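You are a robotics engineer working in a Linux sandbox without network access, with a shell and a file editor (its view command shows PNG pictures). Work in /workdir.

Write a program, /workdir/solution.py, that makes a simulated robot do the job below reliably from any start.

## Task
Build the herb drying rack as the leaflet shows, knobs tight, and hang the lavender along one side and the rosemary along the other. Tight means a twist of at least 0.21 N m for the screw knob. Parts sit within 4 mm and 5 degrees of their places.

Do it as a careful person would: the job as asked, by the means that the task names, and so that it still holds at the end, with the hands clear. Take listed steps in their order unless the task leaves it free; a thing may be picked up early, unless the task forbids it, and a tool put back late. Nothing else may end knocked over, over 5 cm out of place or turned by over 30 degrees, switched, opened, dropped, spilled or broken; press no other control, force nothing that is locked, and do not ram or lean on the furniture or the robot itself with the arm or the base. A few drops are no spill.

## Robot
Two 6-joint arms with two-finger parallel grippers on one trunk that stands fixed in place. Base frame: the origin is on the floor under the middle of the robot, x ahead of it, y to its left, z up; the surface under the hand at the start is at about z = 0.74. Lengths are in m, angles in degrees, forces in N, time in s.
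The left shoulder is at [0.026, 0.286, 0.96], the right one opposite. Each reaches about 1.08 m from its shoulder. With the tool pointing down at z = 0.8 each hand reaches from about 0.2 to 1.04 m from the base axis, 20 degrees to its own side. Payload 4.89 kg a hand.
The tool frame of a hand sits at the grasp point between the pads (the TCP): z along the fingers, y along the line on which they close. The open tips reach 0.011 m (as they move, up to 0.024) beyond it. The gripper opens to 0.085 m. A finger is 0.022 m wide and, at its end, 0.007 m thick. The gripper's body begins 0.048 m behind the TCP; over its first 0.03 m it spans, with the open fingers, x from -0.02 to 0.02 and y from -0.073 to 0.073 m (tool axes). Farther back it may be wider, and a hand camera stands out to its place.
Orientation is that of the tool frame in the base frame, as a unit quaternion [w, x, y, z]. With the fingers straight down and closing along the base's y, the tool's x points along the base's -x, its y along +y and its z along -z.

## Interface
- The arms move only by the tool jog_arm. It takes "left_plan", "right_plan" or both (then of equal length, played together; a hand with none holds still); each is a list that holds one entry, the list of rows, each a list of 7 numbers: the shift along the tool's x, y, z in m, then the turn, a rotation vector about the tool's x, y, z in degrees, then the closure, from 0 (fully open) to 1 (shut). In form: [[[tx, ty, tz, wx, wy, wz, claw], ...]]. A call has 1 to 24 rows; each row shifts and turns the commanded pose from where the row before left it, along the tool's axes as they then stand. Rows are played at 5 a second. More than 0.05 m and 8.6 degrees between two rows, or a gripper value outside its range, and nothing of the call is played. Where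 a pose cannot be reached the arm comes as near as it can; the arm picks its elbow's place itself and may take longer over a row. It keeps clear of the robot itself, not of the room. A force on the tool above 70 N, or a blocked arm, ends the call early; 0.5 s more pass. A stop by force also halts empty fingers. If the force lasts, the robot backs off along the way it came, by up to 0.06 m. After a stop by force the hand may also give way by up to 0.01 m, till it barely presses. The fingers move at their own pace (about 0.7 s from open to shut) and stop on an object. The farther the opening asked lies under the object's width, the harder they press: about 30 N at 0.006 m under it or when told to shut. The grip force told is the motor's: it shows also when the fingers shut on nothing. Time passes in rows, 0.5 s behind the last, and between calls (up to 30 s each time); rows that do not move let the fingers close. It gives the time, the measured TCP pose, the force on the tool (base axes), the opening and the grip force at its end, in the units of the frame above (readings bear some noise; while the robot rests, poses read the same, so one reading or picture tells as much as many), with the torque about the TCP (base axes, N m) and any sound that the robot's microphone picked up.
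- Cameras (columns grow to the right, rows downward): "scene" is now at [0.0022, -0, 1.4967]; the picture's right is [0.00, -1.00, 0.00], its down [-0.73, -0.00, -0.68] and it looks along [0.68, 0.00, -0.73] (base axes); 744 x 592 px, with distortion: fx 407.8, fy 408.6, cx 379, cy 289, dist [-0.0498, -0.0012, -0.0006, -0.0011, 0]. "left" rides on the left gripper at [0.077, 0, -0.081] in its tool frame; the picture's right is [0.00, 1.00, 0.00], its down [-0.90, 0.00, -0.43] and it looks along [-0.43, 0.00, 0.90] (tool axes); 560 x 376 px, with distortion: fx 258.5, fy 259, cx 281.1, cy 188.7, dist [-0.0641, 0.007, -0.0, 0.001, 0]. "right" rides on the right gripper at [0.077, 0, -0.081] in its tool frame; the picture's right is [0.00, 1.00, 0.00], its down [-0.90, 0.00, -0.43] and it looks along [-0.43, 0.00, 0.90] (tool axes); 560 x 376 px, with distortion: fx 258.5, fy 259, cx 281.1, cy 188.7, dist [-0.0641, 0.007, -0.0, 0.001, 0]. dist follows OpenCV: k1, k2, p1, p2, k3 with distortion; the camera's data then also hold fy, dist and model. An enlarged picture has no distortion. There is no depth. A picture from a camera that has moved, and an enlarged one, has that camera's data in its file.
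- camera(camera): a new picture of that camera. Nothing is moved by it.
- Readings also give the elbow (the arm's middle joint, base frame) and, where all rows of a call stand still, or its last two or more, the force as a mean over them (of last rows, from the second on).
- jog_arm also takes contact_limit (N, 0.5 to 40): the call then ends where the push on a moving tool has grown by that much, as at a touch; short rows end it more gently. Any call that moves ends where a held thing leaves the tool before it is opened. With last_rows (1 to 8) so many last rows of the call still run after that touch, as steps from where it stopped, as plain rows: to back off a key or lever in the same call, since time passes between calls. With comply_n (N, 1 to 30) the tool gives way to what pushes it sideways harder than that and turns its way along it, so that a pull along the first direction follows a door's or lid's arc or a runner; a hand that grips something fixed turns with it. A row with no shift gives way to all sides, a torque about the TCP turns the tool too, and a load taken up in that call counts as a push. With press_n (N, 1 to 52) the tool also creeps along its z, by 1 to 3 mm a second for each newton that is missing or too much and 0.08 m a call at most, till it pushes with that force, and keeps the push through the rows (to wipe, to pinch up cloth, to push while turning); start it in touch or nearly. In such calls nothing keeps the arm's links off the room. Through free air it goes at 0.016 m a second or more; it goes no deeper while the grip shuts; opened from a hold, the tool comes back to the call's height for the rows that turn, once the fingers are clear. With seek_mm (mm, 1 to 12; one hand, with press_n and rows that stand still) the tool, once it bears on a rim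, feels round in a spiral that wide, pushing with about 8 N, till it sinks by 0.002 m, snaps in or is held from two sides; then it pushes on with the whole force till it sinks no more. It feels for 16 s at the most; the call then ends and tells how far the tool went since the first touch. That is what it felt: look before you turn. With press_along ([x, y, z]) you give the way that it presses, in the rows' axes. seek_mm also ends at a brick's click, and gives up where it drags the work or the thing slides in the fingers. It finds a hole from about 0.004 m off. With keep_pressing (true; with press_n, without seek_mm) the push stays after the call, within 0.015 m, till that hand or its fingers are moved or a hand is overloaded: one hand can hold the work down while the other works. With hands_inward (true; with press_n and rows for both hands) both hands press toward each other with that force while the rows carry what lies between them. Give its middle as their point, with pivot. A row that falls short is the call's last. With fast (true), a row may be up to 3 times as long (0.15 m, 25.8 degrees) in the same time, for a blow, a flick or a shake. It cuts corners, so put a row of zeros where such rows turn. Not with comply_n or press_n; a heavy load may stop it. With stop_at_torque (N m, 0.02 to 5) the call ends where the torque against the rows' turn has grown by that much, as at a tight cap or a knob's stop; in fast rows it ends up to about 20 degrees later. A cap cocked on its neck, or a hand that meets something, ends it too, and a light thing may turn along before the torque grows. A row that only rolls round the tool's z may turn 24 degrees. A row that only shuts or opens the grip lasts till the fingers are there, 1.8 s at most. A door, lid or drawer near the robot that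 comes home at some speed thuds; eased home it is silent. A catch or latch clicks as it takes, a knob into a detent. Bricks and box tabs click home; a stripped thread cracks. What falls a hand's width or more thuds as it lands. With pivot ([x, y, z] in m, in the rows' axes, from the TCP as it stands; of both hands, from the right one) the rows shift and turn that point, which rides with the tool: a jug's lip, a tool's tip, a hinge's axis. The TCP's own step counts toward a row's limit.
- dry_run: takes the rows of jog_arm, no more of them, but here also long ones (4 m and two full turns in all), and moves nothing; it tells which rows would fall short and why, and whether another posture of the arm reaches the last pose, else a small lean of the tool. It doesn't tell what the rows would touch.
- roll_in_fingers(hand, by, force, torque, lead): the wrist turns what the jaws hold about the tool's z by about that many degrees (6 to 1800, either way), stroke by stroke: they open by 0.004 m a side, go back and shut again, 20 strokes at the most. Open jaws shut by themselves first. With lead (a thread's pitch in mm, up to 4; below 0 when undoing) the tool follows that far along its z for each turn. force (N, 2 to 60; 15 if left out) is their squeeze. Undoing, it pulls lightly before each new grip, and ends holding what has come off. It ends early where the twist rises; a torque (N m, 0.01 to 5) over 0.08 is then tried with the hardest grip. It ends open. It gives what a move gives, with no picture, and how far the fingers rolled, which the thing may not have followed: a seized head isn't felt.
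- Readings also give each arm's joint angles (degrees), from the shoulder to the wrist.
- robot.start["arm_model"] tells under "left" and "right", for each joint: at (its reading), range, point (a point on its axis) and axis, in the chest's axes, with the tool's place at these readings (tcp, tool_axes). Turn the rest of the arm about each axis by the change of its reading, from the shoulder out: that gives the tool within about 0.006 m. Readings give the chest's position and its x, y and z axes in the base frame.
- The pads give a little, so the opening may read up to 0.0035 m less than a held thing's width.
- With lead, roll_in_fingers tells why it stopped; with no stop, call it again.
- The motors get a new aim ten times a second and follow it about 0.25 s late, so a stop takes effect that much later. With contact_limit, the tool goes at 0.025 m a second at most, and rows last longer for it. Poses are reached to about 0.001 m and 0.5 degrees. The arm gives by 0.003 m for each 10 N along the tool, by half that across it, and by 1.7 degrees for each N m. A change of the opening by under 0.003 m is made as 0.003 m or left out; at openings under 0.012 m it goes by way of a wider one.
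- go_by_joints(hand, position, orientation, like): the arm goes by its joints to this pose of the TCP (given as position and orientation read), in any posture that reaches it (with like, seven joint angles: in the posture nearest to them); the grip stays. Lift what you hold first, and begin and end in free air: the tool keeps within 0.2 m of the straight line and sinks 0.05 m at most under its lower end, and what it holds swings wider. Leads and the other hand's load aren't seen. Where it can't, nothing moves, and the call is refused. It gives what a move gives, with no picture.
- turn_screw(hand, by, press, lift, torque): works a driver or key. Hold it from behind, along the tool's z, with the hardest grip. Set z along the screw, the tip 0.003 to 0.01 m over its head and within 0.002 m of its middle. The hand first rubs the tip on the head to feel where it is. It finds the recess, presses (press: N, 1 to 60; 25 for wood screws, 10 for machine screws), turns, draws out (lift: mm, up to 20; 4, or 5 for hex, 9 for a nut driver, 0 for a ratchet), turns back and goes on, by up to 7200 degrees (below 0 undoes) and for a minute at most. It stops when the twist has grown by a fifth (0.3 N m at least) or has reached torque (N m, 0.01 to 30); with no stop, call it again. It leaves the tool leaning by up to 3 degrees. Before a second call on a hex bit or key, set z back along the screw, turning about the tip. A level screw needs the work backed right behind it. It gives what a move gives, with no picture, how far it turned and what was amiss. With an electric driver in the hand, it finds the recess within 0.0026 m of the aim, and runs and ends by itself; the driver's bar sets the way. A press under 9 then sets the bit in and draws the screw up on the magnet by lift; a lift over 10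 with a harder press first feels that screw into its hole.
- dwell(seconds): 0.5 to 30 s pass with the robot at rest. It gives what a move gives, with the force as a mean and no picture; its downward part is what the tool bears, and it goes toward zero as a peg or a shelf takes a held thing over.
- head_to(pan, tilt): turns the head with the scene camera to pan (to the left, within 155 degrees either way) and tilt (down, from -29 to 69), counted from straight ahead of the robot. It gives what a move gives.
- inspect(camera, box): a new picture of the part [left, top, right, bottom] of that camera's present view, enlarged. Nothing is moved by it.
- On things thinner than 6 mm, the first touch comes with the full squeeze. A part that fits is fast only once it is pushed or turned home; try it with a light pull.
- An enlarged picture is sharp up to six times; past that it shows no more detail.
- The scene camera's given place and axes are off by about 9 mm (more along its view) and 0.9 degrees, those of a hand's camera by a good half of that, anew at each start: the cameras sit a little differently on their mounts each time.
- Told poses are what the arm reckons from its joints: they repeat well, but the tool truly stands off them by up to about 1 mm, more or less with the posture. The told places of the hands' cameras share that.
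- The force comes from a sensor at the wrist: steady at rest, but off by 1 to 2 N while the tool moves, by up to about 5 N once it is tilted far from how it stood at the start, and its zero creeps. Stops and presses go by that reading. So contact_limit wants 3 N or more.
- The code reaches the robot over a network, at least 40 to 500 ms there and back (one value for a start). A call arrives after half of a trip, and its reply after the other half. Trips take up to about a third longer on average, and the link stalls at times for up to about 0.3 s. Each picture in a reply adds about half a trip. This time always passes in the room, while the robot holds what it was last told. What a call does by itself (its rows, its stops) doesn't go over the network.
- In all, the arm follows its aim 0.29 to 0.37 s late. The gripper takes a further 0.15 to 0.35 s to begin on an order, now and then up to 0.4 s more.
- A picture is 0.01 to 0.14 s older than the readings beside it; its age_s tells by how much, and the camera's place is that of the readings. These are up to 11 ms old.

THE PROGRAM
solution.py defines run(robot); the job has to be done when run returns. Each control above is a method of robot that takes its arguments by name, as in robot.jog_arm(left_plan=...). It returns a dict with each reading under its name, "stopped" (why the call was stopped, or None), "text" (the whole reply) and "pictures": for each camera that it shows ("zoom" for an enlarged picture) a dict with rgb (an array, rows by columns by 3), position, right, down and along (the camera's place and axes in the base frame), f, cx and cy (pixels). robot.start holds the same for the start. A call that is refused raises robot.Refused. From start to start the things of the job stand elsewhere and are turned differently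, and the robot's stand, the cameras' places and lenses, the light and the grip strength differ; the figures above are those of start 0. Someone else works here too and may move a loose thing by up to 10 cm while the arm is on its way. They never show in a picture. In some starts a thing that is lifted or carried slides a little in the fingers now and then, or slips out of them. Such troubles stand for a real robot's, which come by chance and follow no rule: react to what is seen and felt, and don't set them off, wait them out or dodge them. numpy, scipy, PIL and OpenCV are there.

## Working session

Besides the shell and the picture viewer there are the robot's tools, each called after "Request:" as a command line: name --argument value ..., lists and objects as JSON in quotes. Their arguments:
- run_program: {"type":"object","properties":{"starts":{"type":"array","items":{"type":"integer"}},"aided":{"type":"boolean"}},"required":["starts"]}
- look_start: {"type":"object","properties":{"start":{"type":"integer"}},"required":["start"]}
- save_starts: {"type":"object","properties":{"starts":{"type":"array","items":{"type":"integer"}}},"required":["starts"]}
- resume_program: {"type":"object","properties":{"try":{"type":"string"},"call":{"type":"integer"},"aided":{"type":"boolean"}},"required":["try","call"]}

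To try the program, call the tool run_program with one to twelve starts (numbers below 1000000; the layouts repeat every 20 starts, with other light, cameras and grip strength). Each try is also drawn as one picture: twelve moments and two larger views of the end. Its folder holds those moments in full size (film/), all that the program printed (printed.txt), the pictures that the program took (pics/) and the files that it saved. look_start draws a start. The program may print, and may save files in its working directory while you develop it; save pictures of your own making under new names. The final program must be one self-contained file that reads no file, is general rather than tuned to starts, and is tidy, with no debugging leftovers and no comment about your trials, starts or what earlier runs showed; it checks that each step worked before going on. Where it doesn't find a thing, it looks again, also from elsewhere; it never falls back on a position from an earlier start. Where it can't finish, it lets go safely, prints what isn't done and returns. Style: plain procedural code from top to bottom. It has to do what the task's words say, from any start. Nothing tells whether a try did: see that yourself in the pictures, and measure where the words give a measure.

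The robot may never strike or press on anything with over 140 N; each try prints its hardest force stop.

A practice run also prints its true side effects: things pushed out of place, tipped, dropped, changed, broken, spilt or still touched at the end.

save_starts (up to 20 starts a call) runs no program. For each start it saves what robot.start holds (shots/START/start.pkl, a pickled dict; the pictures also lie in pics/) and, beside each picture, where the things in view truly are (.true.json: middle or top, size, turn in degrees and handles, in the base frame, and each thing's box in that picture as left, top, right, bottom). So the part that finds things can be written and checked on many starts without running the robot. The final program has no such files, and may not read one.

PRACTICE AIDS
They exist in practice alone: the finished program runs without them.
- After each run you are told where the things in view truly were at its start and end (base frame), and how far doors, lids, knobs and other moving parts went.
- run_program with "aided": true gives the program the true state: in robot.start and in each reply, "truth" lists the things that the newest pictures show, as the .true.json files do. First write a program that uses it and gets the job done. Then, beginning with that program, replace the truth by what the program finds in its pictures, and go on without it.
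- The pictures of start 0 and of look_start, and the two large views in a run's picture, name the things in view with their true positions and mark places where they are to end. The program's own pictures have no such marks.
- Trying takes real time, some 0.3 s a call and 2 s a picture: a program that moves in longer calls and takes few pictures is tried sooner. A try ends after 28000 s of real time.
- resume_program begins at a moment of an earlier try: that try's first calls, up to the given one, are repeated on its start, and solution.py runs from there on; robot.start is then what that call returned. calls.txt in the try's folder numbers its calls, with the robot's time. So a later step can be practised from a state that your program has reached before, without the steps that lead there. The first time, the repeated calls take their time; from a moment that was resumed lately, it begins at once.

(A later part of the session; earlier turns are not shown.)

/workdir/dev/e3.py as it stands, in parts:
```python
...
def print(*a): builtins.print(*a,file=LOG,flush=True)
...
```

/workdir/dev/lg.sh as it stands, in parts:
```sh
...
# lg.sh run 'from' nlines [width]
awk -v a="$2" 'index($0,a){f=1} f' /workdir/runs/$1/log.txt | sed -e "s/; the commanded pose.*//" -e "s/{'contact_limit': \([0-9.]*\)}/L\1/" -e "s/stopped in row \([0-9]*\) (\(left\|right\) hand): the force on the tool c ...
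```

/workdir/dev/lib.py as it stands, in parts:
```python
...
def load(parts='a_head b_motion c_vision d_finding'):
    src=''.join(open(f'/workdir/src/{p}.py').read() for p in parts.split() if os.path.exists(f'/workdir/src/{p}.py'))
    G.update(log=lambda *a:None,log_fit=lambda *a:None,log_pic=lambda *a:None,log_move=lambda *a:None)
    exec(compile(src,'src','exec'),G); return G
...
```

```bash
cd /workdir && sed -n 93,140p runs/011_start41/log.txt | cut -c1-330; echo; sed -n 224,300p runs/011_start44/log.txt | cut -c1-260
```

```text
== post 1 0 117.7
  t=122 l p=[795.1 345.7 999.7] z=[0.1 0. ] yaw=0.2 F=[-0.3, -0.3, -0.6] w=68.1 g=0  
pic 20 left f=231
spot post [[0.452, 0.745, 0.42, 0.0], [0.4, 0.747, 0.35, 0.0]]
FIT [20] post_outline sup=0.91 at=[746.4 349.4 928. ] yaw=0.24 d=[-1.1 -0.6 -1.1] [-0.  -0.1  0.2]
  t=124 l p=[774.3 349.1 999.3] z=[ 0.2 -0. ] yaw=0.2 F=[0.6, -0.1, 0.2] w=68.1 g=0  
pic 21 left f=231
spot post [[0.463, 0.744, 0.349, 0.0], [0.443, 0.746, 0.422, 0.0]]
FIT [21] post_outline sup=0.86 at=[746.1 349.5 929.7] yaw=1.70 d=[2.1 0.1 0.6] [-0.2  0.3  1.7]
  t=127 l p=[744.8 349.8 964.9] z=[ 0.1 -0. ] yaw=1.8 F=[0.4, 0.2, 0.0] w=39.9 g=0  
pic 22 left f=569
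FIT [21, 22] post_outline sup=0.83 at=[746.4 349.5 929. ] yaw=0.96 d=[ 0.3 -0.  -0.8] [-0.1  0.1 -0.7]
  t=131 l p=[745.8 350.2 919.2] z=[-0.5 -0.1] yaw=1.2 F=[0.3, 0.1, -0.3] w=39.9 g=0 {'contact_limit': 4.0} 
  t=133 l p=[745.7 350.2 919.2] z=[-0.5 -0.1] yaw=1.2 F=[0.2, 0.2, -0.2] w=21.9 g=37  
  t=134 l p=[745.6 349.8 958.5] z=[-0.5 -0.1] yaw=1.2 F=[0.1, 0.0, -1.3] w=5.7 g=34  ['stopped in row 2 (left hand): the held thing left the tool; the commanded pose is now the measured one']
TROUBLE the left hand was stopped: stopped in row 2 (left hand): the held thing left the tool; the commanded pose is now the measured one
  t=136 l p=[745.6 349.8 958.6] z=[-0.5 -0.1] yaw=1.2 F=[-0.3, -0.2, -0.8] w=32.1 g=0  
== post 1 1 135.9
  t=138 l p=[ 775.4  350.3 1000.2] z=[-0. -0.] yaw=1.8 F=[-0.4, -0.1, -0.6] w=32.1 g=0  
pic 23 left f=231
spot post [[0.441, 0.744, 0.349, 0.0], [0.439, 0.746, 0.422, 0.0]]
FIT [23] post_outline sup=0.83 at=[745.9 349.1 929.4] yaw=4.46 d=[ 2.3 -0.3  0.2] [0.2 0.  4.5]
  t=140 l p=[745.9 348.9 963.5] z=[ 0.1 -0. ] yaw=4.5 F=[-0.1, -0.5, 0.0] w=39.9 g=0  
pic 24 left f=566
FIT [23, 24] post_outline sup=0.83 at=[746.  349.2 928.7] yaw=3.86 d=[ 0.2  0.  -0.7] [ 0.   0.1 -0.6]
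  t=144 l p=[746.2 348.8 919. ] z=[ 0.1 -0. ] yaw=4.1 F=[-0.3, -0.3, -0.3] w=39.9 g=0 {'contact_limit': 4.0} 
  t=146 l p=[746.2 348.8 919.2] z=[ 0.2 -0. ] yaw=4.1 F=[-0.1, -0.7, -0.1] w=21.9 g=37  
  t=147 l p=[746.3 349.  958.1] z=[ 0.1 -0. ] yaw=4.1 F=[0.3, 0.1, -1.6] w=21.9 g=37  
  t=150 l p=[736.9 129.5 963.9] z=[ 0.2 -0.1] yaw=20.5 F=[0.2, 0.2, -0.9] w=21.9 g=37  
pic 25 left f=318
FIT [25] held_post_outline sup=0.95 at=[737.2 130.  976. ] yaw=20.25 d=[ 0.  -0.1  2.6] [-0.6  0.3 -0. ]
  t=152 l p=[738.5 131.1 963.3] z=[1.2 0.2] yaw=20.5 F=[-1.7, 0.8, 28.7] w=21.9 g=37  
TROUBLE the left hand fell short of its goal
== post 1 2 152.4
  t=154 l p=[738.4 130.9 987.2] z=[0.4 0.6] yaw=20.5 F=[0.0, 0.1, -2.0] w=21.9 g=38  
TROUBLE the left hand fell short of its goal
== post 1 3 153.8
  t=155 l p=[ 737.6  131.  1027.5] z=[0.4 0.6] yaw=20.5 F=[0.1, 0.0, -1.9] w=21.9 g=37  
  t=157 l p=[736.9 130.6 963.4] z=[0.3 0.9] yaw=20.8 F=[-1.0, 0.3, 3.5] w=21.9 g=36  
pic 26 left f=314
FIT [26] held_post_outline sup=0.92 at=[736.5 130.1 975.6] yaw=20.58 d=[0.  0.1 0.2] [-0.   1.5 -0. ]
  t=159 l p=[739.1 130.6 962. ] z=[2.5 1.4] yaw=20.8 F=[1.8, 1.8, 28.2] w=21.9 g=37  
TROUBLE the left hand fell short of its goal
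== post 1 4 159.2
  t=161 l p=[738.2 130.5 986.1] z=[1.6 1.5] yaw=21.0 F=[0.1, -0.3, -1.3] w=21.9 g=37  
TROUBLE the left hand fell short of its goal
== post 1 5 160.7
  t=162 l p=[ 737.8  130.4 1027. ] z=[1.6 1.5] yaw=21.0 F=[-0.1, 0.1, -2.0] w=21.9 g=37  

== lavender (-1, -0.0615) 0 595.0
  t=599 r p=[ 635.  -357.3  852.1] z=[0.2 0.2] yaw=-4.2 F=[0.2, 0.4, 0.8] w=39.9 g=0  
pic 38 right f=231
spot lavender [[0.683, 0.655, -0.255, 176.0], [0.682, 0.645, -0.423, 180.0], [0.634, 0.648, -0.368, 176.0], [0.619, 0.653, -0.313, 176.0]]
FIT [38] bunch_outline sup=0.94 at=[ 645.6 -367.6  751.9] yaw=175.58 d=[-0.8  0.2 -1.9] [-0.4  0.8 -0. ]
  t=602 r p=[ 624.5 -365.8  797.7] z=[-2.5  0. ] yaw=-4.1 F=[0.1, 0.2, 0.6] w=30.8 g=0  
pic 39 right f=492
FIT [38, 39] bunch_outline sup=0.85 at=[ 646.  -367.5  752.2] yaw=175.49 d=[ 0.3 -0.1  0.4] [-0.1 -0.7  0. ]
  t=605 r p=[ 623.9 -365.8  770.3] z=[-2.8  0.2] yaw=-4.8 F=[0.0, 0.3, 0.6] w=30.8 g=0 {'contact_limit': 4.0} 
  t=607 r p=[ 623.9 -365.8  770.4] z=[-2.8  0.2] yaw=-4.8 F=[-0.1, 0.3, 0.6] w=17.9 g=10  
  t=609 r p=[ 624.1 -365.8  840.2] z=[-2.8  0.2] yaw=-4.8 F=[0.3, 0.5, -0.2] w=17.9 g=9  
  t=613 r p=[ 641.  -200.  1019.1] z=[ 0.1 40.5] yaw=89.9 F=[-0.4, 0.5, 0.1] w=17.9 g=10  
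  t=617 l p=[ 706.9 -140.  1055.7] z=[  0.2 -40.5] yaw=-0.1 F=[0.0, 0.6, -1.2] w=39.9 g=0  
pic 40 left f=554
FIT [40] collar_outline sup=1.00 at=[ 642.  -172.9 1024.1] yaw=-0.00 d=[ 1.  -1.5 -0.4] [ 0.  0. -0.]
  t=619 l p=[ 642.3 -142.2 1054.3] z=[  0.2 -40.5] yaw=0.1 F=[0.1, 0.3, -1.4] w=31.2 g=0  
pic 41 left f=588
FIT [40, 41] collar_outline sup=0.78 at=[ 642.  -172.6 1024.1] yaw=0.00 d=[-0.1  0.2  0.2] [0. 0. 0.]
  t=622 l p=[ 642.1 -162.  1034.7] z=[  0.1 -40.5] yaw=-0.2 F=[-0.1, 0.3, -1.7] w=31.2 g=0 {'contact_limit': 4.0} 
  t=624 l p=[ 641.9 -161.9 1034.7] z=[  0.1 -40.5] yaw=-0.2 F=[0.4, 0.7, -1.3] w=17.9 g=10  
  t=625 r p=[ 641.  -200.1 1019. ] z=[ 0.1 40.5] yaw=89.9 F=[-0.7, 1.5, 0.2] w=31.5 g=0  
  t=627 r p=[ 641.2 -284.4 1103.6] z=[ 0.1 40.5] yaw=89.8 F=[-0.3, 1.1, 0.7] w=31.5 g=0  
  t=630 l p=[ 691.6 -119.9 1133.6] z=[ -8.5 -14.9] yaw=-44.5 F=[0.1, 0.1, -0.8] w=17.9 g=10  ['left hand out of reach, approached as far as the arm can: row 11 (row 11: joint 3 at its end (1 is at the shou']
TROUBLE the left hand fell short of its goal
== lavender (-1, -0.0615) 1 630.1
  t=631 l p=[ 694.5 -116.4 1132.6] z=[ -7.5 -13.7] yaw=-47.3 F=[0.0, -0.2, -0.5] w=17.9 g=10  ['left hand out of reach, approached as far as the arm can: row 1 (row 1: joint 3 at its end (1 is at the should']
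TROUBLE the left hand fell short of its goal
== lavender (-1, -0.0615) 2 631.3
  t=632 l p=[ 697.6 -112.2 1131.9] z=[ -6.3 -12.3] yaw=-50.3 F=[-0.4, 0.1, -0.6] w=17.9 g=11  ['left hand out of reach, approached as far as the arm can: row 1 (row 1: joint 3 at its end (1 is at the should']
TROUBLE the left hand fell short of its goal
== lavender (-1, -0.0615) 3 632.5
  t=636 l p=[735.8 -86.7 981.4] z=[0.1 0.1] yaw=-81.2 F=[0.1, -0.1, -0.3] w=17.9 g=11  
pic 42 left f=530
FIT [42] bunch_outline sup=0.76 at=[736.1 -87.2 967.7] yaw=-81.12 d=[0.  0.4 1.4] [0.1 0.  0. ]
FIT [42] rail_outline sup=1.00 at=[666.3 -40.3 943.5] yaw=9.08 d=[ 0.3 -0.1  0.4] [-0. -0.  0.]
  t=638 l p=[733.  -72.9 981.1] z=[0.2 0.2] yaw=-81.1 F=[-0.2, -0.1, -0.4] w=17.9 g=10  
  t=640 l p=[729.1 -47.  981.3] z=[0.2 0.1] yaw=-81.1 F=[0.1, -0.1, -0.7] w=17.9 g=10 {'contact_limit': 3.0} 
pic 43 left f=524
FIT [43] bunch_outline sup=0.74 at=[729.3 -47.  967.9] yaw=-81.12 d=[ 0.  -0.   0.1] [-0.  0.  0.]
FIT [43] rail_outline sup=0.89 at=[666.2 -40.1 943.4] yaw=8.99 d=[0.3 0.  0.3] [-0.  -0.  -0.1]
  t=642 l p=[728.8 -47.1 978.7] z=[-0.2  0.1] yaw=-81.1 F=[-0.1, 0.2, -0.4] w=17.9 g=11  
miss [ 0.4  0.5 -0. ]
  t=643 l p=[728.7 -46.  978.8] z=[-0.4  0.1] yaw=-81.1 F=[-0.3, 0.2, -0.3] w=17.9 g=10  
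miss [ 0.6 -0.6 -0. ]
  t=645 l p=[729.7 -47.1 978.9] z=[-0.3  0.1] yaw=-81.1 F=[-0.2, 0.4, -0.5] w=17.9 g=10  
miss [-0.5  0.5 -0. ]
  t=646 l p=[729.2 -45.7 979.4] z=[ 0.  -0.3] yaw=-81.1 F=[-0.4, 0.0, -0.1] w=17.9 g=10  
miss [-0.  -0.8 -0. ]
  t=648 l p=[729.5 -46.2 973.8] z=[ 0.  -0.3] yaw=-81.1 F=[-0.5, 0.5, 0.3] w=17.9 g=10 {'contact_limit': 3.0} ['stopped in row 3 (left hand): the force on the tool changed by as much as was asked; the commanded pose now li']
set_down [0.3 0.3 2.2]
  t=649 l p=[729.5 -46.2 973.8] z=[ 0.  -0.3] yaw=-81.1 F=[-0.4, 0.3, -0.2] w=27.4 g=0  
  t=651 l p=[ 729.1  -46.9 1007.8] z=[ 0.  -0.3] yaw=-81.1 F=[-0.1, 0.4, -0.5] w=40.3 g=0  
pic 44 left f=995
  t=653 l p=[ 739.9 -106.1 1007.3] z=[ 0.5 -0.2] yaw=-81.0 F=[-0.4, 0.5, -0.1] w=40.3 g=0  
pic 45 left f=794
FIT [44, 45] collar_outline sup=0.88 at=[729.9 -46.9 958.6] yaw=-81.01 d=[0.4 0.3 0.7] [ 0.2  2.  -0. ]
confirm lavender (-1, -0.0615) [0.4 0.3 0.7] [ 0.2  2.  -0. ] 0.88
== lavender (-1, -0.0135) 0 653.4
  t=658 r p=[ 639.1 -302.5  852. ] z=[-0.1 -0.1] yaw=-4.3 F=[0.2, 0.2, 0.4] w=31.5 g=0  
pic 46 right f=231
spot lavender [[0.687, 0.655, -0.255, 176.0], [0.677, 0.645, -0.423, 180.0], [0.61, 0.653, -0.313, 176.0]]
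FIT [46] bunch_outline sup=0.89 at=[ 649.5 -311.6  752.4] yaw=175.56 d=[-0.3 -0.7 -3. ] [-0.4  1.  -0. ]
  t=661 r p=[ 628.5 -309.7  797.7] z=[-1.9 -0. ] yaw=-4.2 F=[0.3, 0.7, 0.3] w=31.5 g=0  
pic 47 right f=492
FIT [46, 47] bunch_outline sup=0.90 at=[ 650.2 -311.7  751.7] yaw=175.68 d=[-0.8  0.   0.7] [0.1 0.2 0. ]
  t=664 r p=[ 627.1 -310.1  769.3] z=[-2.1 -0. ] yaw=-4.2 F=[0.7, -0.1, 0.7] w=31.5 g=0 {'contact_limit': 4.0} 
  t=666 r p=[ 627.1 -310.1  769.3] z=[-2.1 -0. ] yaw=-4.2 F=[0.2, 0.2, 0.5] w=17.5 g=10  
  t=668 r p=[ 627.9 -310.1  839.8] z=[-2.1 -0. ] yaw=-4.2 F=[1.0, 0.5, 0.1] w=17.5 g=10  
  t=672 r p=[ 640.9 -200.7 1019.9] z=[-0.1 40.6] yaw=90.0 F=[-0.6, 1.0, 0.4] w=17.5 g=10  
  t=675 l p=[ 732.6 -110.7 1067.1] z=[-2.1 -5.3] yaw=-67.6 F=[-0.1, 0.6, 0.1] w=40.3 g=0  ['left hand out of reach, approached as far as the arm can: row 5 (row 5: joint 3 at its end (1 is at the should']
TROUBLE the left hand fell short of its goal
  t=676 l p=[ 732.3 -109.4 1072.2] z=[-2.  -5.3] yaw=-67.6 F=[0.1, -0.2, -0.5] w=40.3 g=0  ['left hand out of reach, approached as far as the arm can: row 1 (row 1: joint 3 at its end (1 is at the should']
FAILED the left hand fell short of its goal
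  t=681 l p=[ 395.1  494.  1078.7] z=[ 0.2 -0.3] yaw=0.1 F=[-0.1, -0.2, -0.2] w=40.3 g=0  
  t=681 r p=[ 399.3 -499.8 1147.2] z=[0.1 0.1] yaw=0.0 F=[0.2, 0.3, 0.0] w=17.5 g=10  
```

```bash
cd /workdir && python3 dev/ov.py /workdir/runs/011_start41 2 25 25r 26r 24r; sed -n 55,92p runs/011_start41/log.txt | grep -i "confirm\|set_down\|FIT" | cut -c1-200; cat runs/011_start41/printed.txt | head -5
```

```text
FIT [15] dish_outline sup=1.00 at=[598.2 383.3 761.6] yaw=-89.42 d=[-0.8  0.7  0.4] [-0.1  0.1  0.6]
FIT [16] dish_outline sup=1.00 at=[598.  383.3 761.5] yaw=-89.39 d=[-2.5 -0.2  0.3] [-0.   0.1  0.6]
FIT [16, 17] dish_outline sup=1.00 at=[598.1 383.2 761.4] yaw=-89.38 d=[ 0.1  0.  -0.1] [-0.   0.1  0. ]
FIT [18] dish_outline sup=0.91 at=[567.7  67.  816.8] yaw=20.23 d=[ 0.3 -0.1 -0.9] [ 0.2  1.5 -0.1]
set_down [ 0.2 -0.4 -0.4]
confirm dish -1 [-0.7  0.1 -0.5] [-0.1  0.1 -0.2] 1.0
Trying again: the left hand was stopped: stopped in row 2 (left hand): the held thing left the tool; the commanded pose is now the measured one.
Trying again: the left hand fell short of its goal.
Trying again: the left hand fell short of its goal.
Trying again: the left hand fell short of its goal.
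Trying again: the left hand fell short of its goal.
```

View /tmp/a.png

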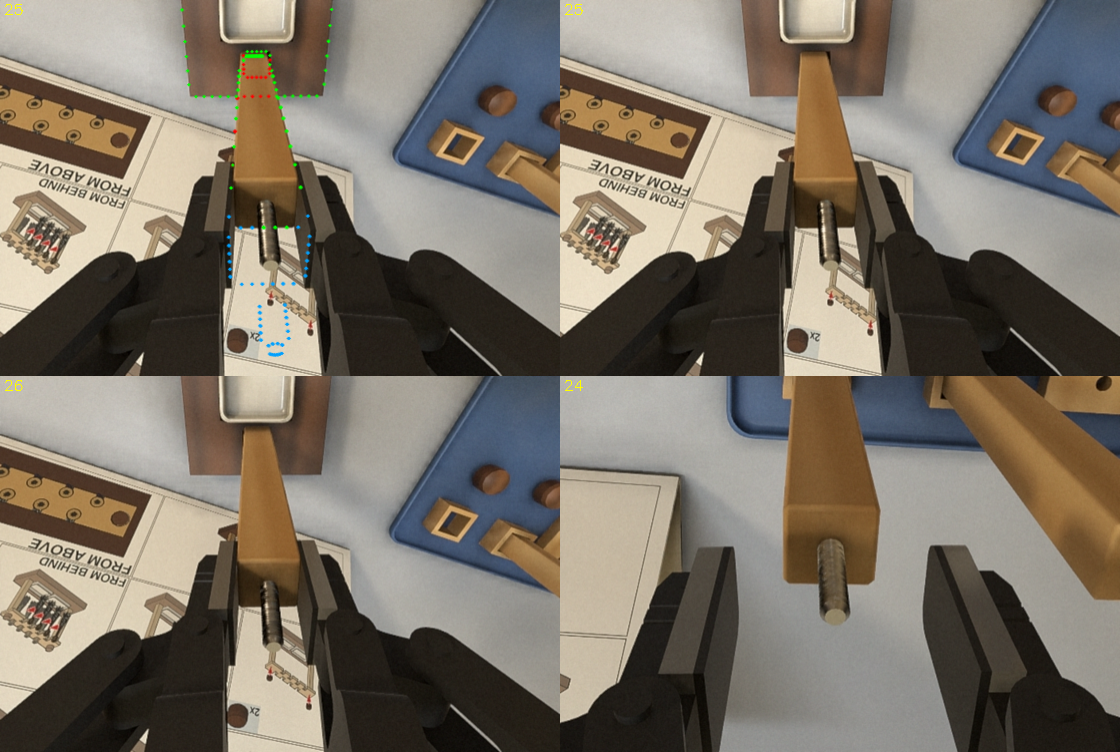

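```bash
cd /workdir && for d in runs/*; do [ -f $d/log.txt ] && grep -B2 "left the tool" $d/log.txt | grep -v TROUBLE | cut -c1-170 | sed "s#^#$(basename $d) #"; done | head -60; grep -l "left the tool" runs/*/calls.txt runs/*/printed.txt 2>/dev/null; grep -h "thud" runs/*/log.txt | cut -c1-250 | head
```

```text
009_start38   t=66 r p=[ 696.5 -152.3  771.3] z=[-2.1 -0.1] yaw=2.4 F=[0.7, -0.1, 0.0] w=30.4 g=0  
009_start38   t=67 r p=[ 696.5 -152.3  771.3] z=[-2.1 -0.1] yaw=2.4 F=[0.8, -0.2, -0.2] w=30.4 g=0  
009_start38   t=69 r p=[ 696.5 -152.3  771.3] z=[-2.1 -0.1] yaw=2.4 F=[0.8, 0.1, -0.4] w=10.3 g=0  ['stopped in row 1 (right hand): the held thing left the tool; the commanded pose i
010_start3   t=41 l p=[505.3 457.5 768.3] z=[0.1 0.1] yaw=-90.0 F=[-0.1, 0.1, 0.6] w=66.7 g=0 {'contact_limit': 4.0} 
010_start3   t=43 l p=[505.5 457.6 768.6] z=[-0.2  0.1] yaw=-90.0 F=[-0.1, 1.0, 0.9] w=58.1 g=42  
010_start3   t=45 l p=[505.4 458.3 990.2] z=[-0.2  0.1] yaw=-90.0 F=[-0.3, 0.7, 0.2] w=0.0 g=16  ['stopped in row 6 (left hand): the held thing left the tool; the commanded pose is 
010_start3 --
010_start3   t=176 l p=[617.5 570.7 765.1] z=[-0.1  0.1] yaw=0.1 F=[0.1, 0.1, 0.1] w=66.7 g=0 {'contact_limit': 4.0} 
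010_start3   t=177 l p=[618.  570.8 765.2] z=[-0.1  0.1] yaw=0.1 F=[0.4, 0.3, 0.2] w=58.1 g=43  
010_start3   t=179 l p=[617.8 570.2 997.6] z=[0.2 0.4] yaw=0.1 F=[-0.1, 0.4, 0.0] w=0.0 g=20  ['stopped in row 6 (left hand): the held thing left the tool; the commanded pose is now
010_start3 --
010_start3   t=733 l p=[ 571.2 -158.5 1041.3] z=[  0.1 -37.7] yaw=-0.4 F=[2.1, 1.8, 0.8] w=31.2 g=0 {'contact_limit': 4.0} 
010_start3   t=734 l p=[ 571.3 -158.4 1041.3] z=[  0.1 -37.6] yaw=-0.3 F=[2.2, 1.6, 1.5] w=17.5 g=8  
010_start3   t=736 r p=[ 572.3 -200.2 1018.6] z=[-0.4 40.3] yaw=90.5 F=[-0.7, -1.3, -0.7] w=31.2 g=0  ['heard: thud, thud', 'stopped in row 1 (left hand): the held thing left the to
011_start41   t=131 l p=[745.8 350.2 919.2] z=[-0.5 -0.1] yaw=1.2 F=[0.3, 0.1, -0.3] w=39.9 g=0 {'contact_limit': 4.0} 
011_start41   t=133 l p=[745.7 350.2 919.2] z=[-0.5 -0.1] yaw=1.2 F=[0.2, 0.2, -0.2] w=21.9 g=37  
011_start41   t=134 l p=[745.6 349.8 958.5] z=[-0.5 -0.1] yaw=1.2 F=[0.1, 0.0, -1.3] w=5.7 g=34  ['stopped in row 2 (left hand): the held thing left the tool; the commanded pose is n
runs/010_start3/printed.txt
runs/011_start41/printed.txt
  t=413 l p=[735.8 134.9 983.4] z=[ 3.2 -0. ] yaw=19.9 F=[0.0, 0.6, 0.5] w=0.0 g=27 roll ['heard: thud', 'fingers rolled: 430.0', 'strokes: 3', 'stopped: the grip shut on nothing']
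  t=736 r p=[ 572.3 -200.2 1018.6] z=[-0.4 40.3] yaw=90.5 F=[-0.7, -1.3, -0.7] w=31.2 g=0  ['heard: thud, thud', 'stopped in row 1 (left hand): the held thing left the tool; the commanded pose is now the measured one']
  t=753 l p=[773.6 109.1 972.5] z=[-10.6  -1.5] yaw=13.1 F=[-1.4, 0.4, 0.3] w=27.1 g=0  ['heard: thud']
  t=723 l p=[686.5 186.7 972.8] z=[-0.1 -0.8] yaw=19.3 F=[0.4, -0.3, 0.8] w=5.7 g=35 roll ['heard: thud, thud, thud, thud', 'fingers rolled: 340.0', 'strokes: 3', 'stopped: the grip shut on nothing']
```

```bash
cd /workdir && grep -n "TROUBLE\|^==\|FAILED\|left the tool\|confirm\|rail on" runs/011_start46/log.txt | cut -c1-170 | tail -32;  grep -n "shift\|TROUBLE" runs/011_start48/log.txt | cut -c1-200
```

```text
44:== dish 1 0 73.7
64:confirm dish 1 [ 0.2 -0.4 -1.5] [-0.1  0.1  0.3] 1.0
65:== dish -1 0 95.7
85:confirm dish -1 [ 0.3 -0.3 -1. ] [0.1 0.2 0.3] 1.0
86:== post 1 0 116.4
258:TROUBLE the post does not go into its seat
259:== post 1 1 224.0
424:TROUBLE the post does not go into its seat
425:== post 1 2 321.1
580:TROUBLE the post does not go into its seat
581:== post 1 3 412.4
748:TROUBLE the base was not where it had been
749:== post 1 4 544.3
778:confirm post 1 [0.5 0.2 0.6] [ 0.   0.1 -0.2] 0.81
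779:== post -1 0 567.0
827:confirm post -1 [1.  0.4 0.1] [0.  0.2 0.1] 0.83
828:== rail 0 0 608.8
855:confirm rail 0 [ 0.2  0.8 -0.2] [-0.8  0.2  0.1] 0.93
857:== knob -1 0 636.7
948:rail on base [  0.2   0.4 174.7] 0.31
950:confirm knob -1 [-0.4  1.8  2.2] [ 0.  0. -0.] 0.22
951:TROUBLE the knob does not sit in its place
952:== knob -1 1 729.8
1005:rail on base [ -0.3   2.3 174.9] 1.17
1007:confirm knob -1 [ 0.2  0.1 -0.8] [-0. -0. -0.] 0.85
1008:== knob 1 0 948.8
1058:FAILED no loose knob can be found within reach
24:shift [0.   0.05 0.  ] 0.9002713028895026 [ 0.08362447  0.04672715 -0.02251181] [ 0.03391724  0.09529383 -0.01710886]
36:TROUBLE the base is still too far away
37:shift [0. 0. 0.] 0.871248518218253 [ 0.03543914  0.09248254 -0.01853543] [ 0.03543914  0.09248254 -0.01853543]
48:TROUBLE the base is still too far away
49:shift [0. 0. 0.] 0.870894977677945 [ 0.0352959   0.09280061 -0.01881116] [ 0.0352959   0.09280061 -0.01881116]
60:TROUBLE the base is still too far away
```

```bash
cd /workdir && sed -n 857,1007p runs/011_start46/log.txt | grep -v "^miss\|^pic" | sed -e "s/; the commanded pose.*//" -e "s/{'contact_limit': \([0-9.]*\)}/L\1/" -e "s/stopped in row \([0-9]*\) (\(left\|right\) hand): the force on the tool changed by as much as was asked/TOUCH\1/" -e 's/_outline//' -e 's/  */ /g' | grep "FIT\|set_down\|TOUCH\|roll\|==" | cut -c1-170
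```

```text
== knob -1 0 636.7
FIT [97] knob sup=0.39 at=[1057.4 166.5 763.4] yaw=0.00 d=[ 2.4 -6. 0.2] [0. 0. 0.]
FIT [98] knob sup=0.96 at=[775.8 268.4 760.6] yaw=-0.00 d=[-1.7 -1.6 -2.7] [0. 0. 0.]
FIT [99] knob sup=0.91 at=[775.6 265.8 761.8] yaw=0.00 d=[-0.2 -0.1 -1.5] [ 0.1 -0. -0. ]
FIT [99, 100] knob sup=0.74 at=[778.2 266.5 760.9] yaw=0.00 d=[ 2.6 0.7 -0.9] [ 0. -0. 0.]
FIT [101] knob sup=0.94 at=[ 695.8 187.2 1006.6] yaw=0.08 d=[ 0. -0. 2.3] [ 0. 0. -0.]
FIT [101] outline sup=0.77 at=[712.4 62.6 943. ] yaw=-82.29 d=[-0. -0.2 0. ] [-0. 0. -0.1]
FIT [101] stud sup=0.95 at=[694.8 187.6 931.4] yaw=-0.00 d=[-0.6 0.1 -0. ] [ 0. -0. -0.]
 t=664 l p=[695.1 187.1 978.3] z=[-0.1 -0.1] yaw=-0.3 F=[-0.3, -0.2, 2.0] w=27.7 g=37 L3.0 ['TOUCH4
set_down [-0. -0.6 9.8]
FIT [102] knob sup=0.77 at=[ 699.6 187.5 1003.7] yaw=0.09 d=[5.2 0.4 0. ] [0.1 0. 0. ]
FIT [102] outline sup=0.74 at=[712.6 62.5 943. ] yaw=-82.26 d=[ 0.1 -0. 0.1] [-0. 0. -0.1]
FIT [102] stud sup=0.77 at=[696.2 187.5 931.4] yaw=0.00 d=[0.8 0.2 0. ] [0. 0. 0.]
 t=670 l p=[691.7 186.9 978.1] z=[-0.2 -0. ] yaw=-0.3 F=[-0.1, 0.8, 2.5] w=27.4 g=37 L3.0 ['TOUCH3
set_down [ 0.3 -0.2 11.8]
FIT [103] knob sup=0.72 at=[ 700.5 188.1 1004.1] yaw=0.07 d=[4.5 0.6 0. ] [0.1 0. 0. ]
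FIT [103] outline sup=0.72 at=[712.5 62.5 943. ] yaw=-82.30 d=[ 0.1 -0.1 0. ] [-0. -0. -0.1]
FIT [103] stud sup=0.73 at=[696.6 187.5 931.3] yaw=-0.00 d=[1.1 0.1 0. ] [ 0. 0. -0.]
 t=675 l p=[687.9 186.4 978.2] z=[-0.1 -0.5] yaw=-0.7 F=[-0.1, 0.1, 1.8] w=27.0 g=37 L3.0 ['TOUCH3
set_down [-0. -0.1 12. ]
FIT [104] knob sup=0.61 at=[ 696.3 187.3 1004. ] yaw=-0.42 d=[-0. 0. 0.] [0. 0. 0.]
FIT [104] outline sup=0.67 at=[713. 62.7 942.9] yaw=-81.93 d=[-0. 0.4 -0. ] [-0. -0. 0.2]
FIT [104] stud sup=0.27 at=[695.1 187.4 931.3] yaw=0.00 d=[ 0. -0. -0.] [-0. 0. 0.]
 t=683 l p=[687.3 186.9 977.8] z=[-0.2 -0.1] yaw=-0.3 F=[0.2, -0.2, 1.9] w=27.4 g=37 L3.0 ['TOUCH3
set_down [ 0.3 0.5 11.6]
FIT [105] knob sup=0.67 at=[ 696.1 188. 1004.2] yaw=0.08 d=[-0.1 0. 0. ] [0. 0. 0.]
FIT [105] outline sup=0.72 at=[712.5 62.3 943. ] yaw=-82.26 d=[ 0.3 -0.1 -0. ] [-0. -0. -0.1]
FIT [105] stud sup=0.32 at=[697.3 187.4 931.3] yaw=0.00 d=[1.9 0.2 0. ] [-0. 0. 0.]
 t=690 l p=[685.8 186. 973.7] z=[-0.2 -0.5] yaw=-0.3 F=[0.2, -0.3, 0.8] w=27.7 g=37 L3.0 ['TOUCH4
set_down [ 0.2 -0.2 7.4]
 t=723 l p=[686.5 186.7 972.8] z=[-0.1 -0.8] yaw=19.3 F=[0.4, -0.3, 0.8] w=5.7 g=35 roll ['heard: thud, thud, thud, thud', 'fingers rolled: 340.0', 'strokes: 3', 'stopped
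FIT [107] rail sup=0.94 at=[711.1 61.6 943. ] yaw=-81.95 d=[ 0.8 -1.6 0. ] [ 0. -0. 0.2]
FIT [106, 107] knob sup=0.22 at=[693.4 188.2 966.5] yaw=-0.00 d=[-0.4 1.8 2.2] [ 0. 0. -0.]
== knob -1 1 729.8
FIT [110] knob sup=1.00 at=[801.3 333.3 760. ] yaw=-0.00 d=[-3.7 0.8 -3.3] [0.1 0. 0. ]
FIT [111] knob sup=0.91 at=[801.5 331.8 761.5] yaw=0.00 d=[ 0.2 -1.5 -1.8] [ 0.1 -0. 0. ]
FIT [111, 112] knob sup=0.74 at=[800.8 332. 763.9] yaw=60.00 d=[-0.2 0.7 2.4] [ 0. -0. -0.]
FIT [113] knob sup=0.58 at=[ 692.9 186.9 1004.3] yaw=-0.09 d=[0. 0.2 0.5] [-0. -0. 0.]
FIT [113] outline sup=0.79 at=[711.4 61.6 942.8] yaw=-82.00 d=[ 0. 0.3 -0.1] [-0. -0. -0.]
FIT [113] stud sup=0.95 at=[694.5 186.7 931.2] yaw=-0.00 d=[0.8 0.3 0. ] [ 0. 0. -0.]
 t=765 l p=[695.8 186.8 983.1] z=[0.1 0.3] yaw=-0.3 F=[0.0, 0.4, 1.7] w=27.7 g=36 L3.0 ['TOUCH3
set_down [ 0.8 0.3 12.3]
FIT [114] knob sup=0.57 at=[ 694.7 187. 1000. ] yaw=-0.09 d=[ 0. -0.1 -4.5] [-0. -0. 0.]
FIT [114] outline sup=0.67 at=[711.6 61.8 943. ] yaw=-82.00 d=[-0.1 0.5 0. ] [-0. -0. -0.1]
FIT [114] stud sup=0.95 at=[694.7 186.9 931.3] yaw=-0.00 d=[0.8 0.3 0. ] [ 0. 0. -0.]
 t=769 l p=[695.4 187.3 977.3] z=[ 0.3 -0.2] yaw=-0.3 F=[0.2, -0.1, 1.5] w=27.7 g=37 L3.0 ['TOUCH5
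set_down [0.2 0.4 1.8]
 t=834 l p=[693.7 187.9 974.3] z=[-0.4 -0.1] yaw=-160.6 F=[-0.2, 0.2, 0.6] w=40.7 g=0 roll ['fingers rolled: 1060.0', 'strokes: 7']
 t=897 l p=[692.8 187. 973.1] z=[ 0.3 -1. ] yaw=-160.5 F=[-0.2, -0.1, 0.2] w=39.5 g=0 roll ['fingers rolled: 900.0', 'strokes: 6']
 t=942 l p=[693.4 187.6 972.7] z=[-0.4 -0.6] yaw=3.0 F=[-0.2, 0.0, 0.3] w=39.9 g=0 roll ['fingers rolled: 249.0', 'strokes: 5', 'stopped: the twist at the wrist rose to t
FIT [116] rail sup=0.91 at=[712.9 62.4 943.2] yaw=-81.09 d=[-0.5 1.8 0.3] [-0.2 -0.2 0.9]
FIT [115, 116] knob sup=0.85 at=[693.9 187. 963.4] yaw=-0.00 d=[ 0.2 0.1 -0.8] [-0. -0. -0.]
```

```bash
cd /workdir && python3 dev/ov.py /workdir/runs/011_start46 3 99 100 101 102 103r 105 112 113 114
```

```text
(no output)
```

View /tmp/a.png

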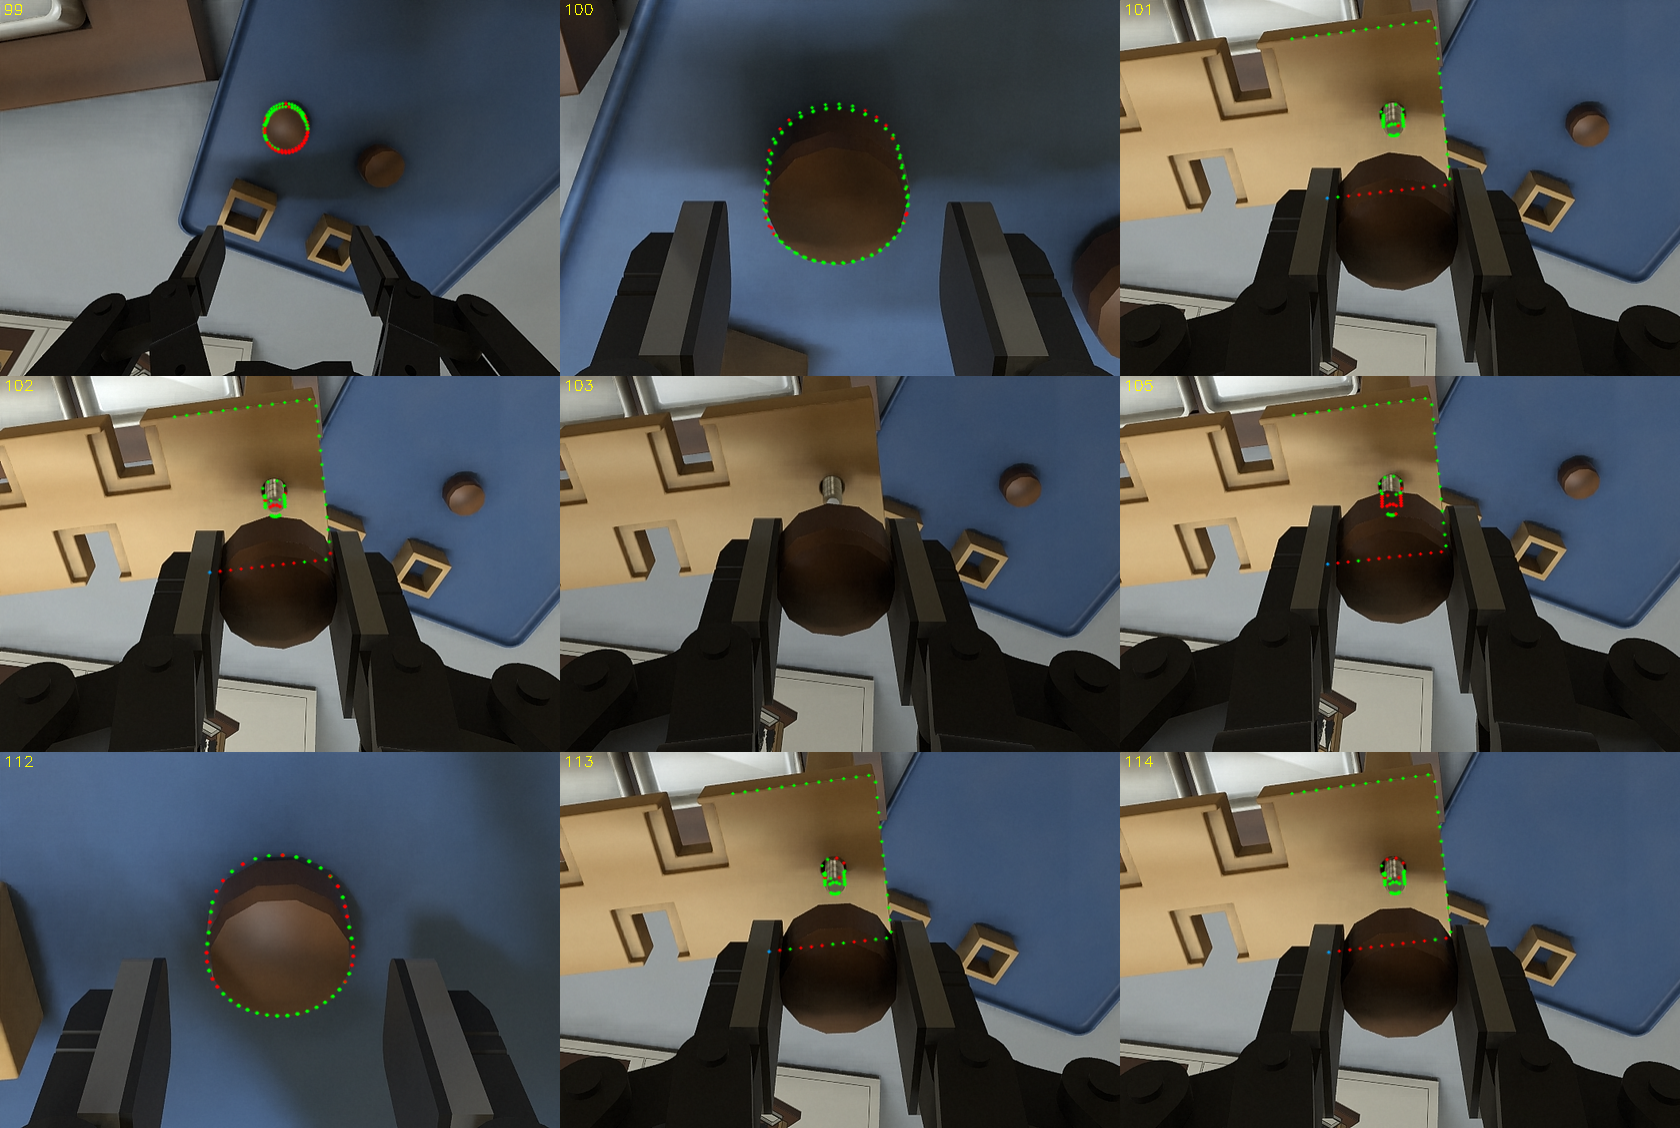

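```bash
cd /workdir && grep -l "seek_mm" runs/*/solution.py src/* /tmp/src_010/* 2>/dev/null; grep -h "seek" runs/*/log.txt runs/*/printed.txt 2>/dev/null | cut -c1-420 | head -20; ls src; for r in 010_start3 010_start21 010_start38 011_start4{1,2,4,5}; do echo $r; grep "^==\|^set_down" runs/$r/log.txt | awk '/^==/{printf "\n%s %s:", $2,$3; next}{printf " %s", $NF}' | grep -v "lavender\|rosemary" | cut -c1-150; done
```

```text
runs/005_start0/solution.py
runs/005_start16/solution.py
seek t=103.6 p=[ 679.7 -153.8  961.8] tilt=[ 0.44 -0.47] yaw=-4.13 F=[-1.0, -0.9, 7.0] T=[-0.1, 0.05, -0.01] w=0.0219 gf=30.0 ['the left tool went since the first touch: [-0.0002, 0.0006, -0.0014]']
seek t=148.3 p=[696.4  98.  921.4] tilt=[ 0.2  -0.58] yaw=-5.39 F=[-0.2, -2.4, 7.4] T=[-0.1, -0.08, 0.03] w=0.0219 gf=29.8 ['the left tool went since the first touch: [-0.0004, 0.0009, -0.0014]']
seek t=87.4 p=[715.4   1.7 943.4] tilt=[ 0.01 -0.23] yaw=2.86 F=[-1.4, -1.0, 7.2] T=[-0.16, 0.12, 0.0] w=0.0219 gf=21.8 ['the left tool went since the first touch: [-0.0004, 0.0004, -0.0029]']
seek t=112.2 p=[708.8 252.4 918.5] tilt=[-0.12  0.11] yaw=1.83 F=[-0.7, 0.3, 1.2] T=[-0.07, -0.07, 0.0] w=0.0219 gf=21.8 ['the left tool went since the first touch: [0.0017, 0.0001, -0.0266]', 'stopped in row 3 (left hand): it sank and bears again, or is held from two sides; the commanded pose is now the measured one']
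a_head.py
b_motion.py
c_vision.py
d_finding.py
e_steps.py
x_exp.py
z_debug.py
010_start3

dish 1:
dish 1: -0.1]
dish -1:
dish -1: 4.9]
post 1: -1.9]
post -1: 1.6]
rail 0:
rail 0: 24.3] 0.6]
knob -1: 8.1]
knob 1: 3.4]
010_start21

dish 1: -0.1]
dish -1: 0.1]
post 1: -0.4]
post -1: -1.4]
rail 0: -0.4]
knob -1: 8.6]
knob 1: 10.2] 10.4] 9.7] 9.8] 8.8]
knob 1:
knob 1:
knob 1:
knob 1:
knob 1:
010_start38

dish 1: -0.2]
dish -1: -0.4]
post 1: 20.2] 19.3] -3.3]
post -1: 19.4] 19.9] -2.7]
rail 0: 0.1]
knob -1: 8.7]
knob 1: 3.6]
011_start41

dish 1: -0.8]
dish -1: -0.4]
post 1:
post 1:
post 1:
post 1:
post 1:
post 1:
post 1:
post 1:
011_start42

dish 1: -1.1]
dish -1: ] ] 4.8] 5.3] 3.6] 3.9] 3.7] 5.6] 5.3] 4.7] 4.4] 4.1] 4.2] 3.4]
dish -1: 3.4] 5.9] 5.5] 5.2] 4.7] 4.4] 3.9] 4.2] 3.8] 5.3] 5.8] 4.6] ] ]
dish -1: 6.4] 6.3] 6.4] 6.4] ] 7.6] 6.3] 6.6] ] 6.8] 6.6] 6.2] 6.1] 4.7]
dish -1: 6.3] 6.6] 6.2] 6.2] 6.1] 6.4] 5.7] ] ] 4.6] 4.6] 2.7]
dish -1: 4.4] 6.4] ] 5.5] 6.4] 6.5] 6.3] 6.7] 6.4] 6.9] 6.3] 6.9] 6.4] 7.3]
dish -1: 6.2] 6.8] 6.9] 7.8] 6.7] ] 8.6] 3.3] 6.6] 6.6] 7.6] 8.8] 6.3] ]
dish -1: 7.5] 6.7] ] 6.7] ] 7.3] 5.6] 5.8] 9.2] 7.3] ] 6.7] ] 6.9]
dish -1: 8.4] 8.2] 7.6] 8.1] ] ] 6.1] 6.5] 7.2] 6.7] 7.7] 6.9] 6.1] ]
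011_start44

dish 1: 0.1]
dish -1: -0.5]
post 1: 1.1]
post -1: 1.1]
rail 0: -1.1]
knob -1: ]
knob 1: 5.2]
011_start45

dish 1: -1.1]
dish -1: -0.4]
post 1: 2.5]
post -1: 1.8]
rail 0: -1.5]
knob -1: 5.8]
knob 1: 4.5]
```

```bash
cd /workdir && python3 - <<'E'
import cv2,numpy as np,json
ims=[]
for s in (8,0,4,5,6,10,17,18,3):
    im=cv2.imread(f'shots/{s}/pics/000_scene.png')[150:440,120:680].copy(); cv2.putText(im,str(s),(3,18),0,.7,(0,255,255),2); ims.append(im)
cv2.imwrite('/tmp/a.png',np.vstack([np.hstack(ims[i:i+3]) for i in (0,3,6)]))
for s in range(20):
    T=json.load(open(f'shots/{s}/pics/000_scene.true.json'))['things']
    b=[t for t in T if 'base' in t['name']][0]; print(s,b['centre'],b['yaw'],[ (t['name'],t['centre'],t['size'],t['yaw']) for t in T if not any(k in t['name'] for k in ('base','post','dish','rail','bunch','knob'))])
E
ls runs/011_start48/pics | head -5; ls runs/011_start48/film | head -30
```

```text
0 [0.688, -0.029, 0.755] -94.0 []
1 [0.618, 0.085, 0.755] -160.0 []
2 [0.588, 0.047, 0.755] -106.0 []
3 [0.628, 0.193, 0.755] -88.0 []
4 [0.665, -0.088, 0.755] 9.0 []
5 [0.774, 0.061, 0.755] -94.0 []
6 [0.813, 0.031, 0.755] -82.0 []
7 [0.673, 0.081, 0.755] -86.0 []
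8 [0.669, -0.06, 0.755] 152.0 []
9 [0.618, 0.036, 0.755] 172.0 []
10 [0.823, 0.14, 0.755] -95.0 []
11 [0.624, 0.13, 0.755] 79.0 []
12 [0.688, 0.019, 0.755] -93.0 []
13 [0.735, 0.081, 0.755] -84.0 []
14 [0.665, 0.181, 0.755] -94.0 []
15 [0.662, 0.078, 0.755] -83.0 []
16 [0.711, 0.127, 0.755] -88.0 []
17 [0.678, -0.025, 0.755] -73.0 []
18 [0.837, 0.138, 0.755] -77.0 []
19 [0.615, 0.18, 0.755] -82.0 []
000_left.json
000_left.png
000_right.json
000_right.png
000_scene.json
00_0s.png
01_9s.png
02_19s.png
03_24s.png
04_53s.png
05_58s.png
06_71s.png
07_77s.png
08_91s.png
09_96s.png
10_110s.png
11_110s.png
```

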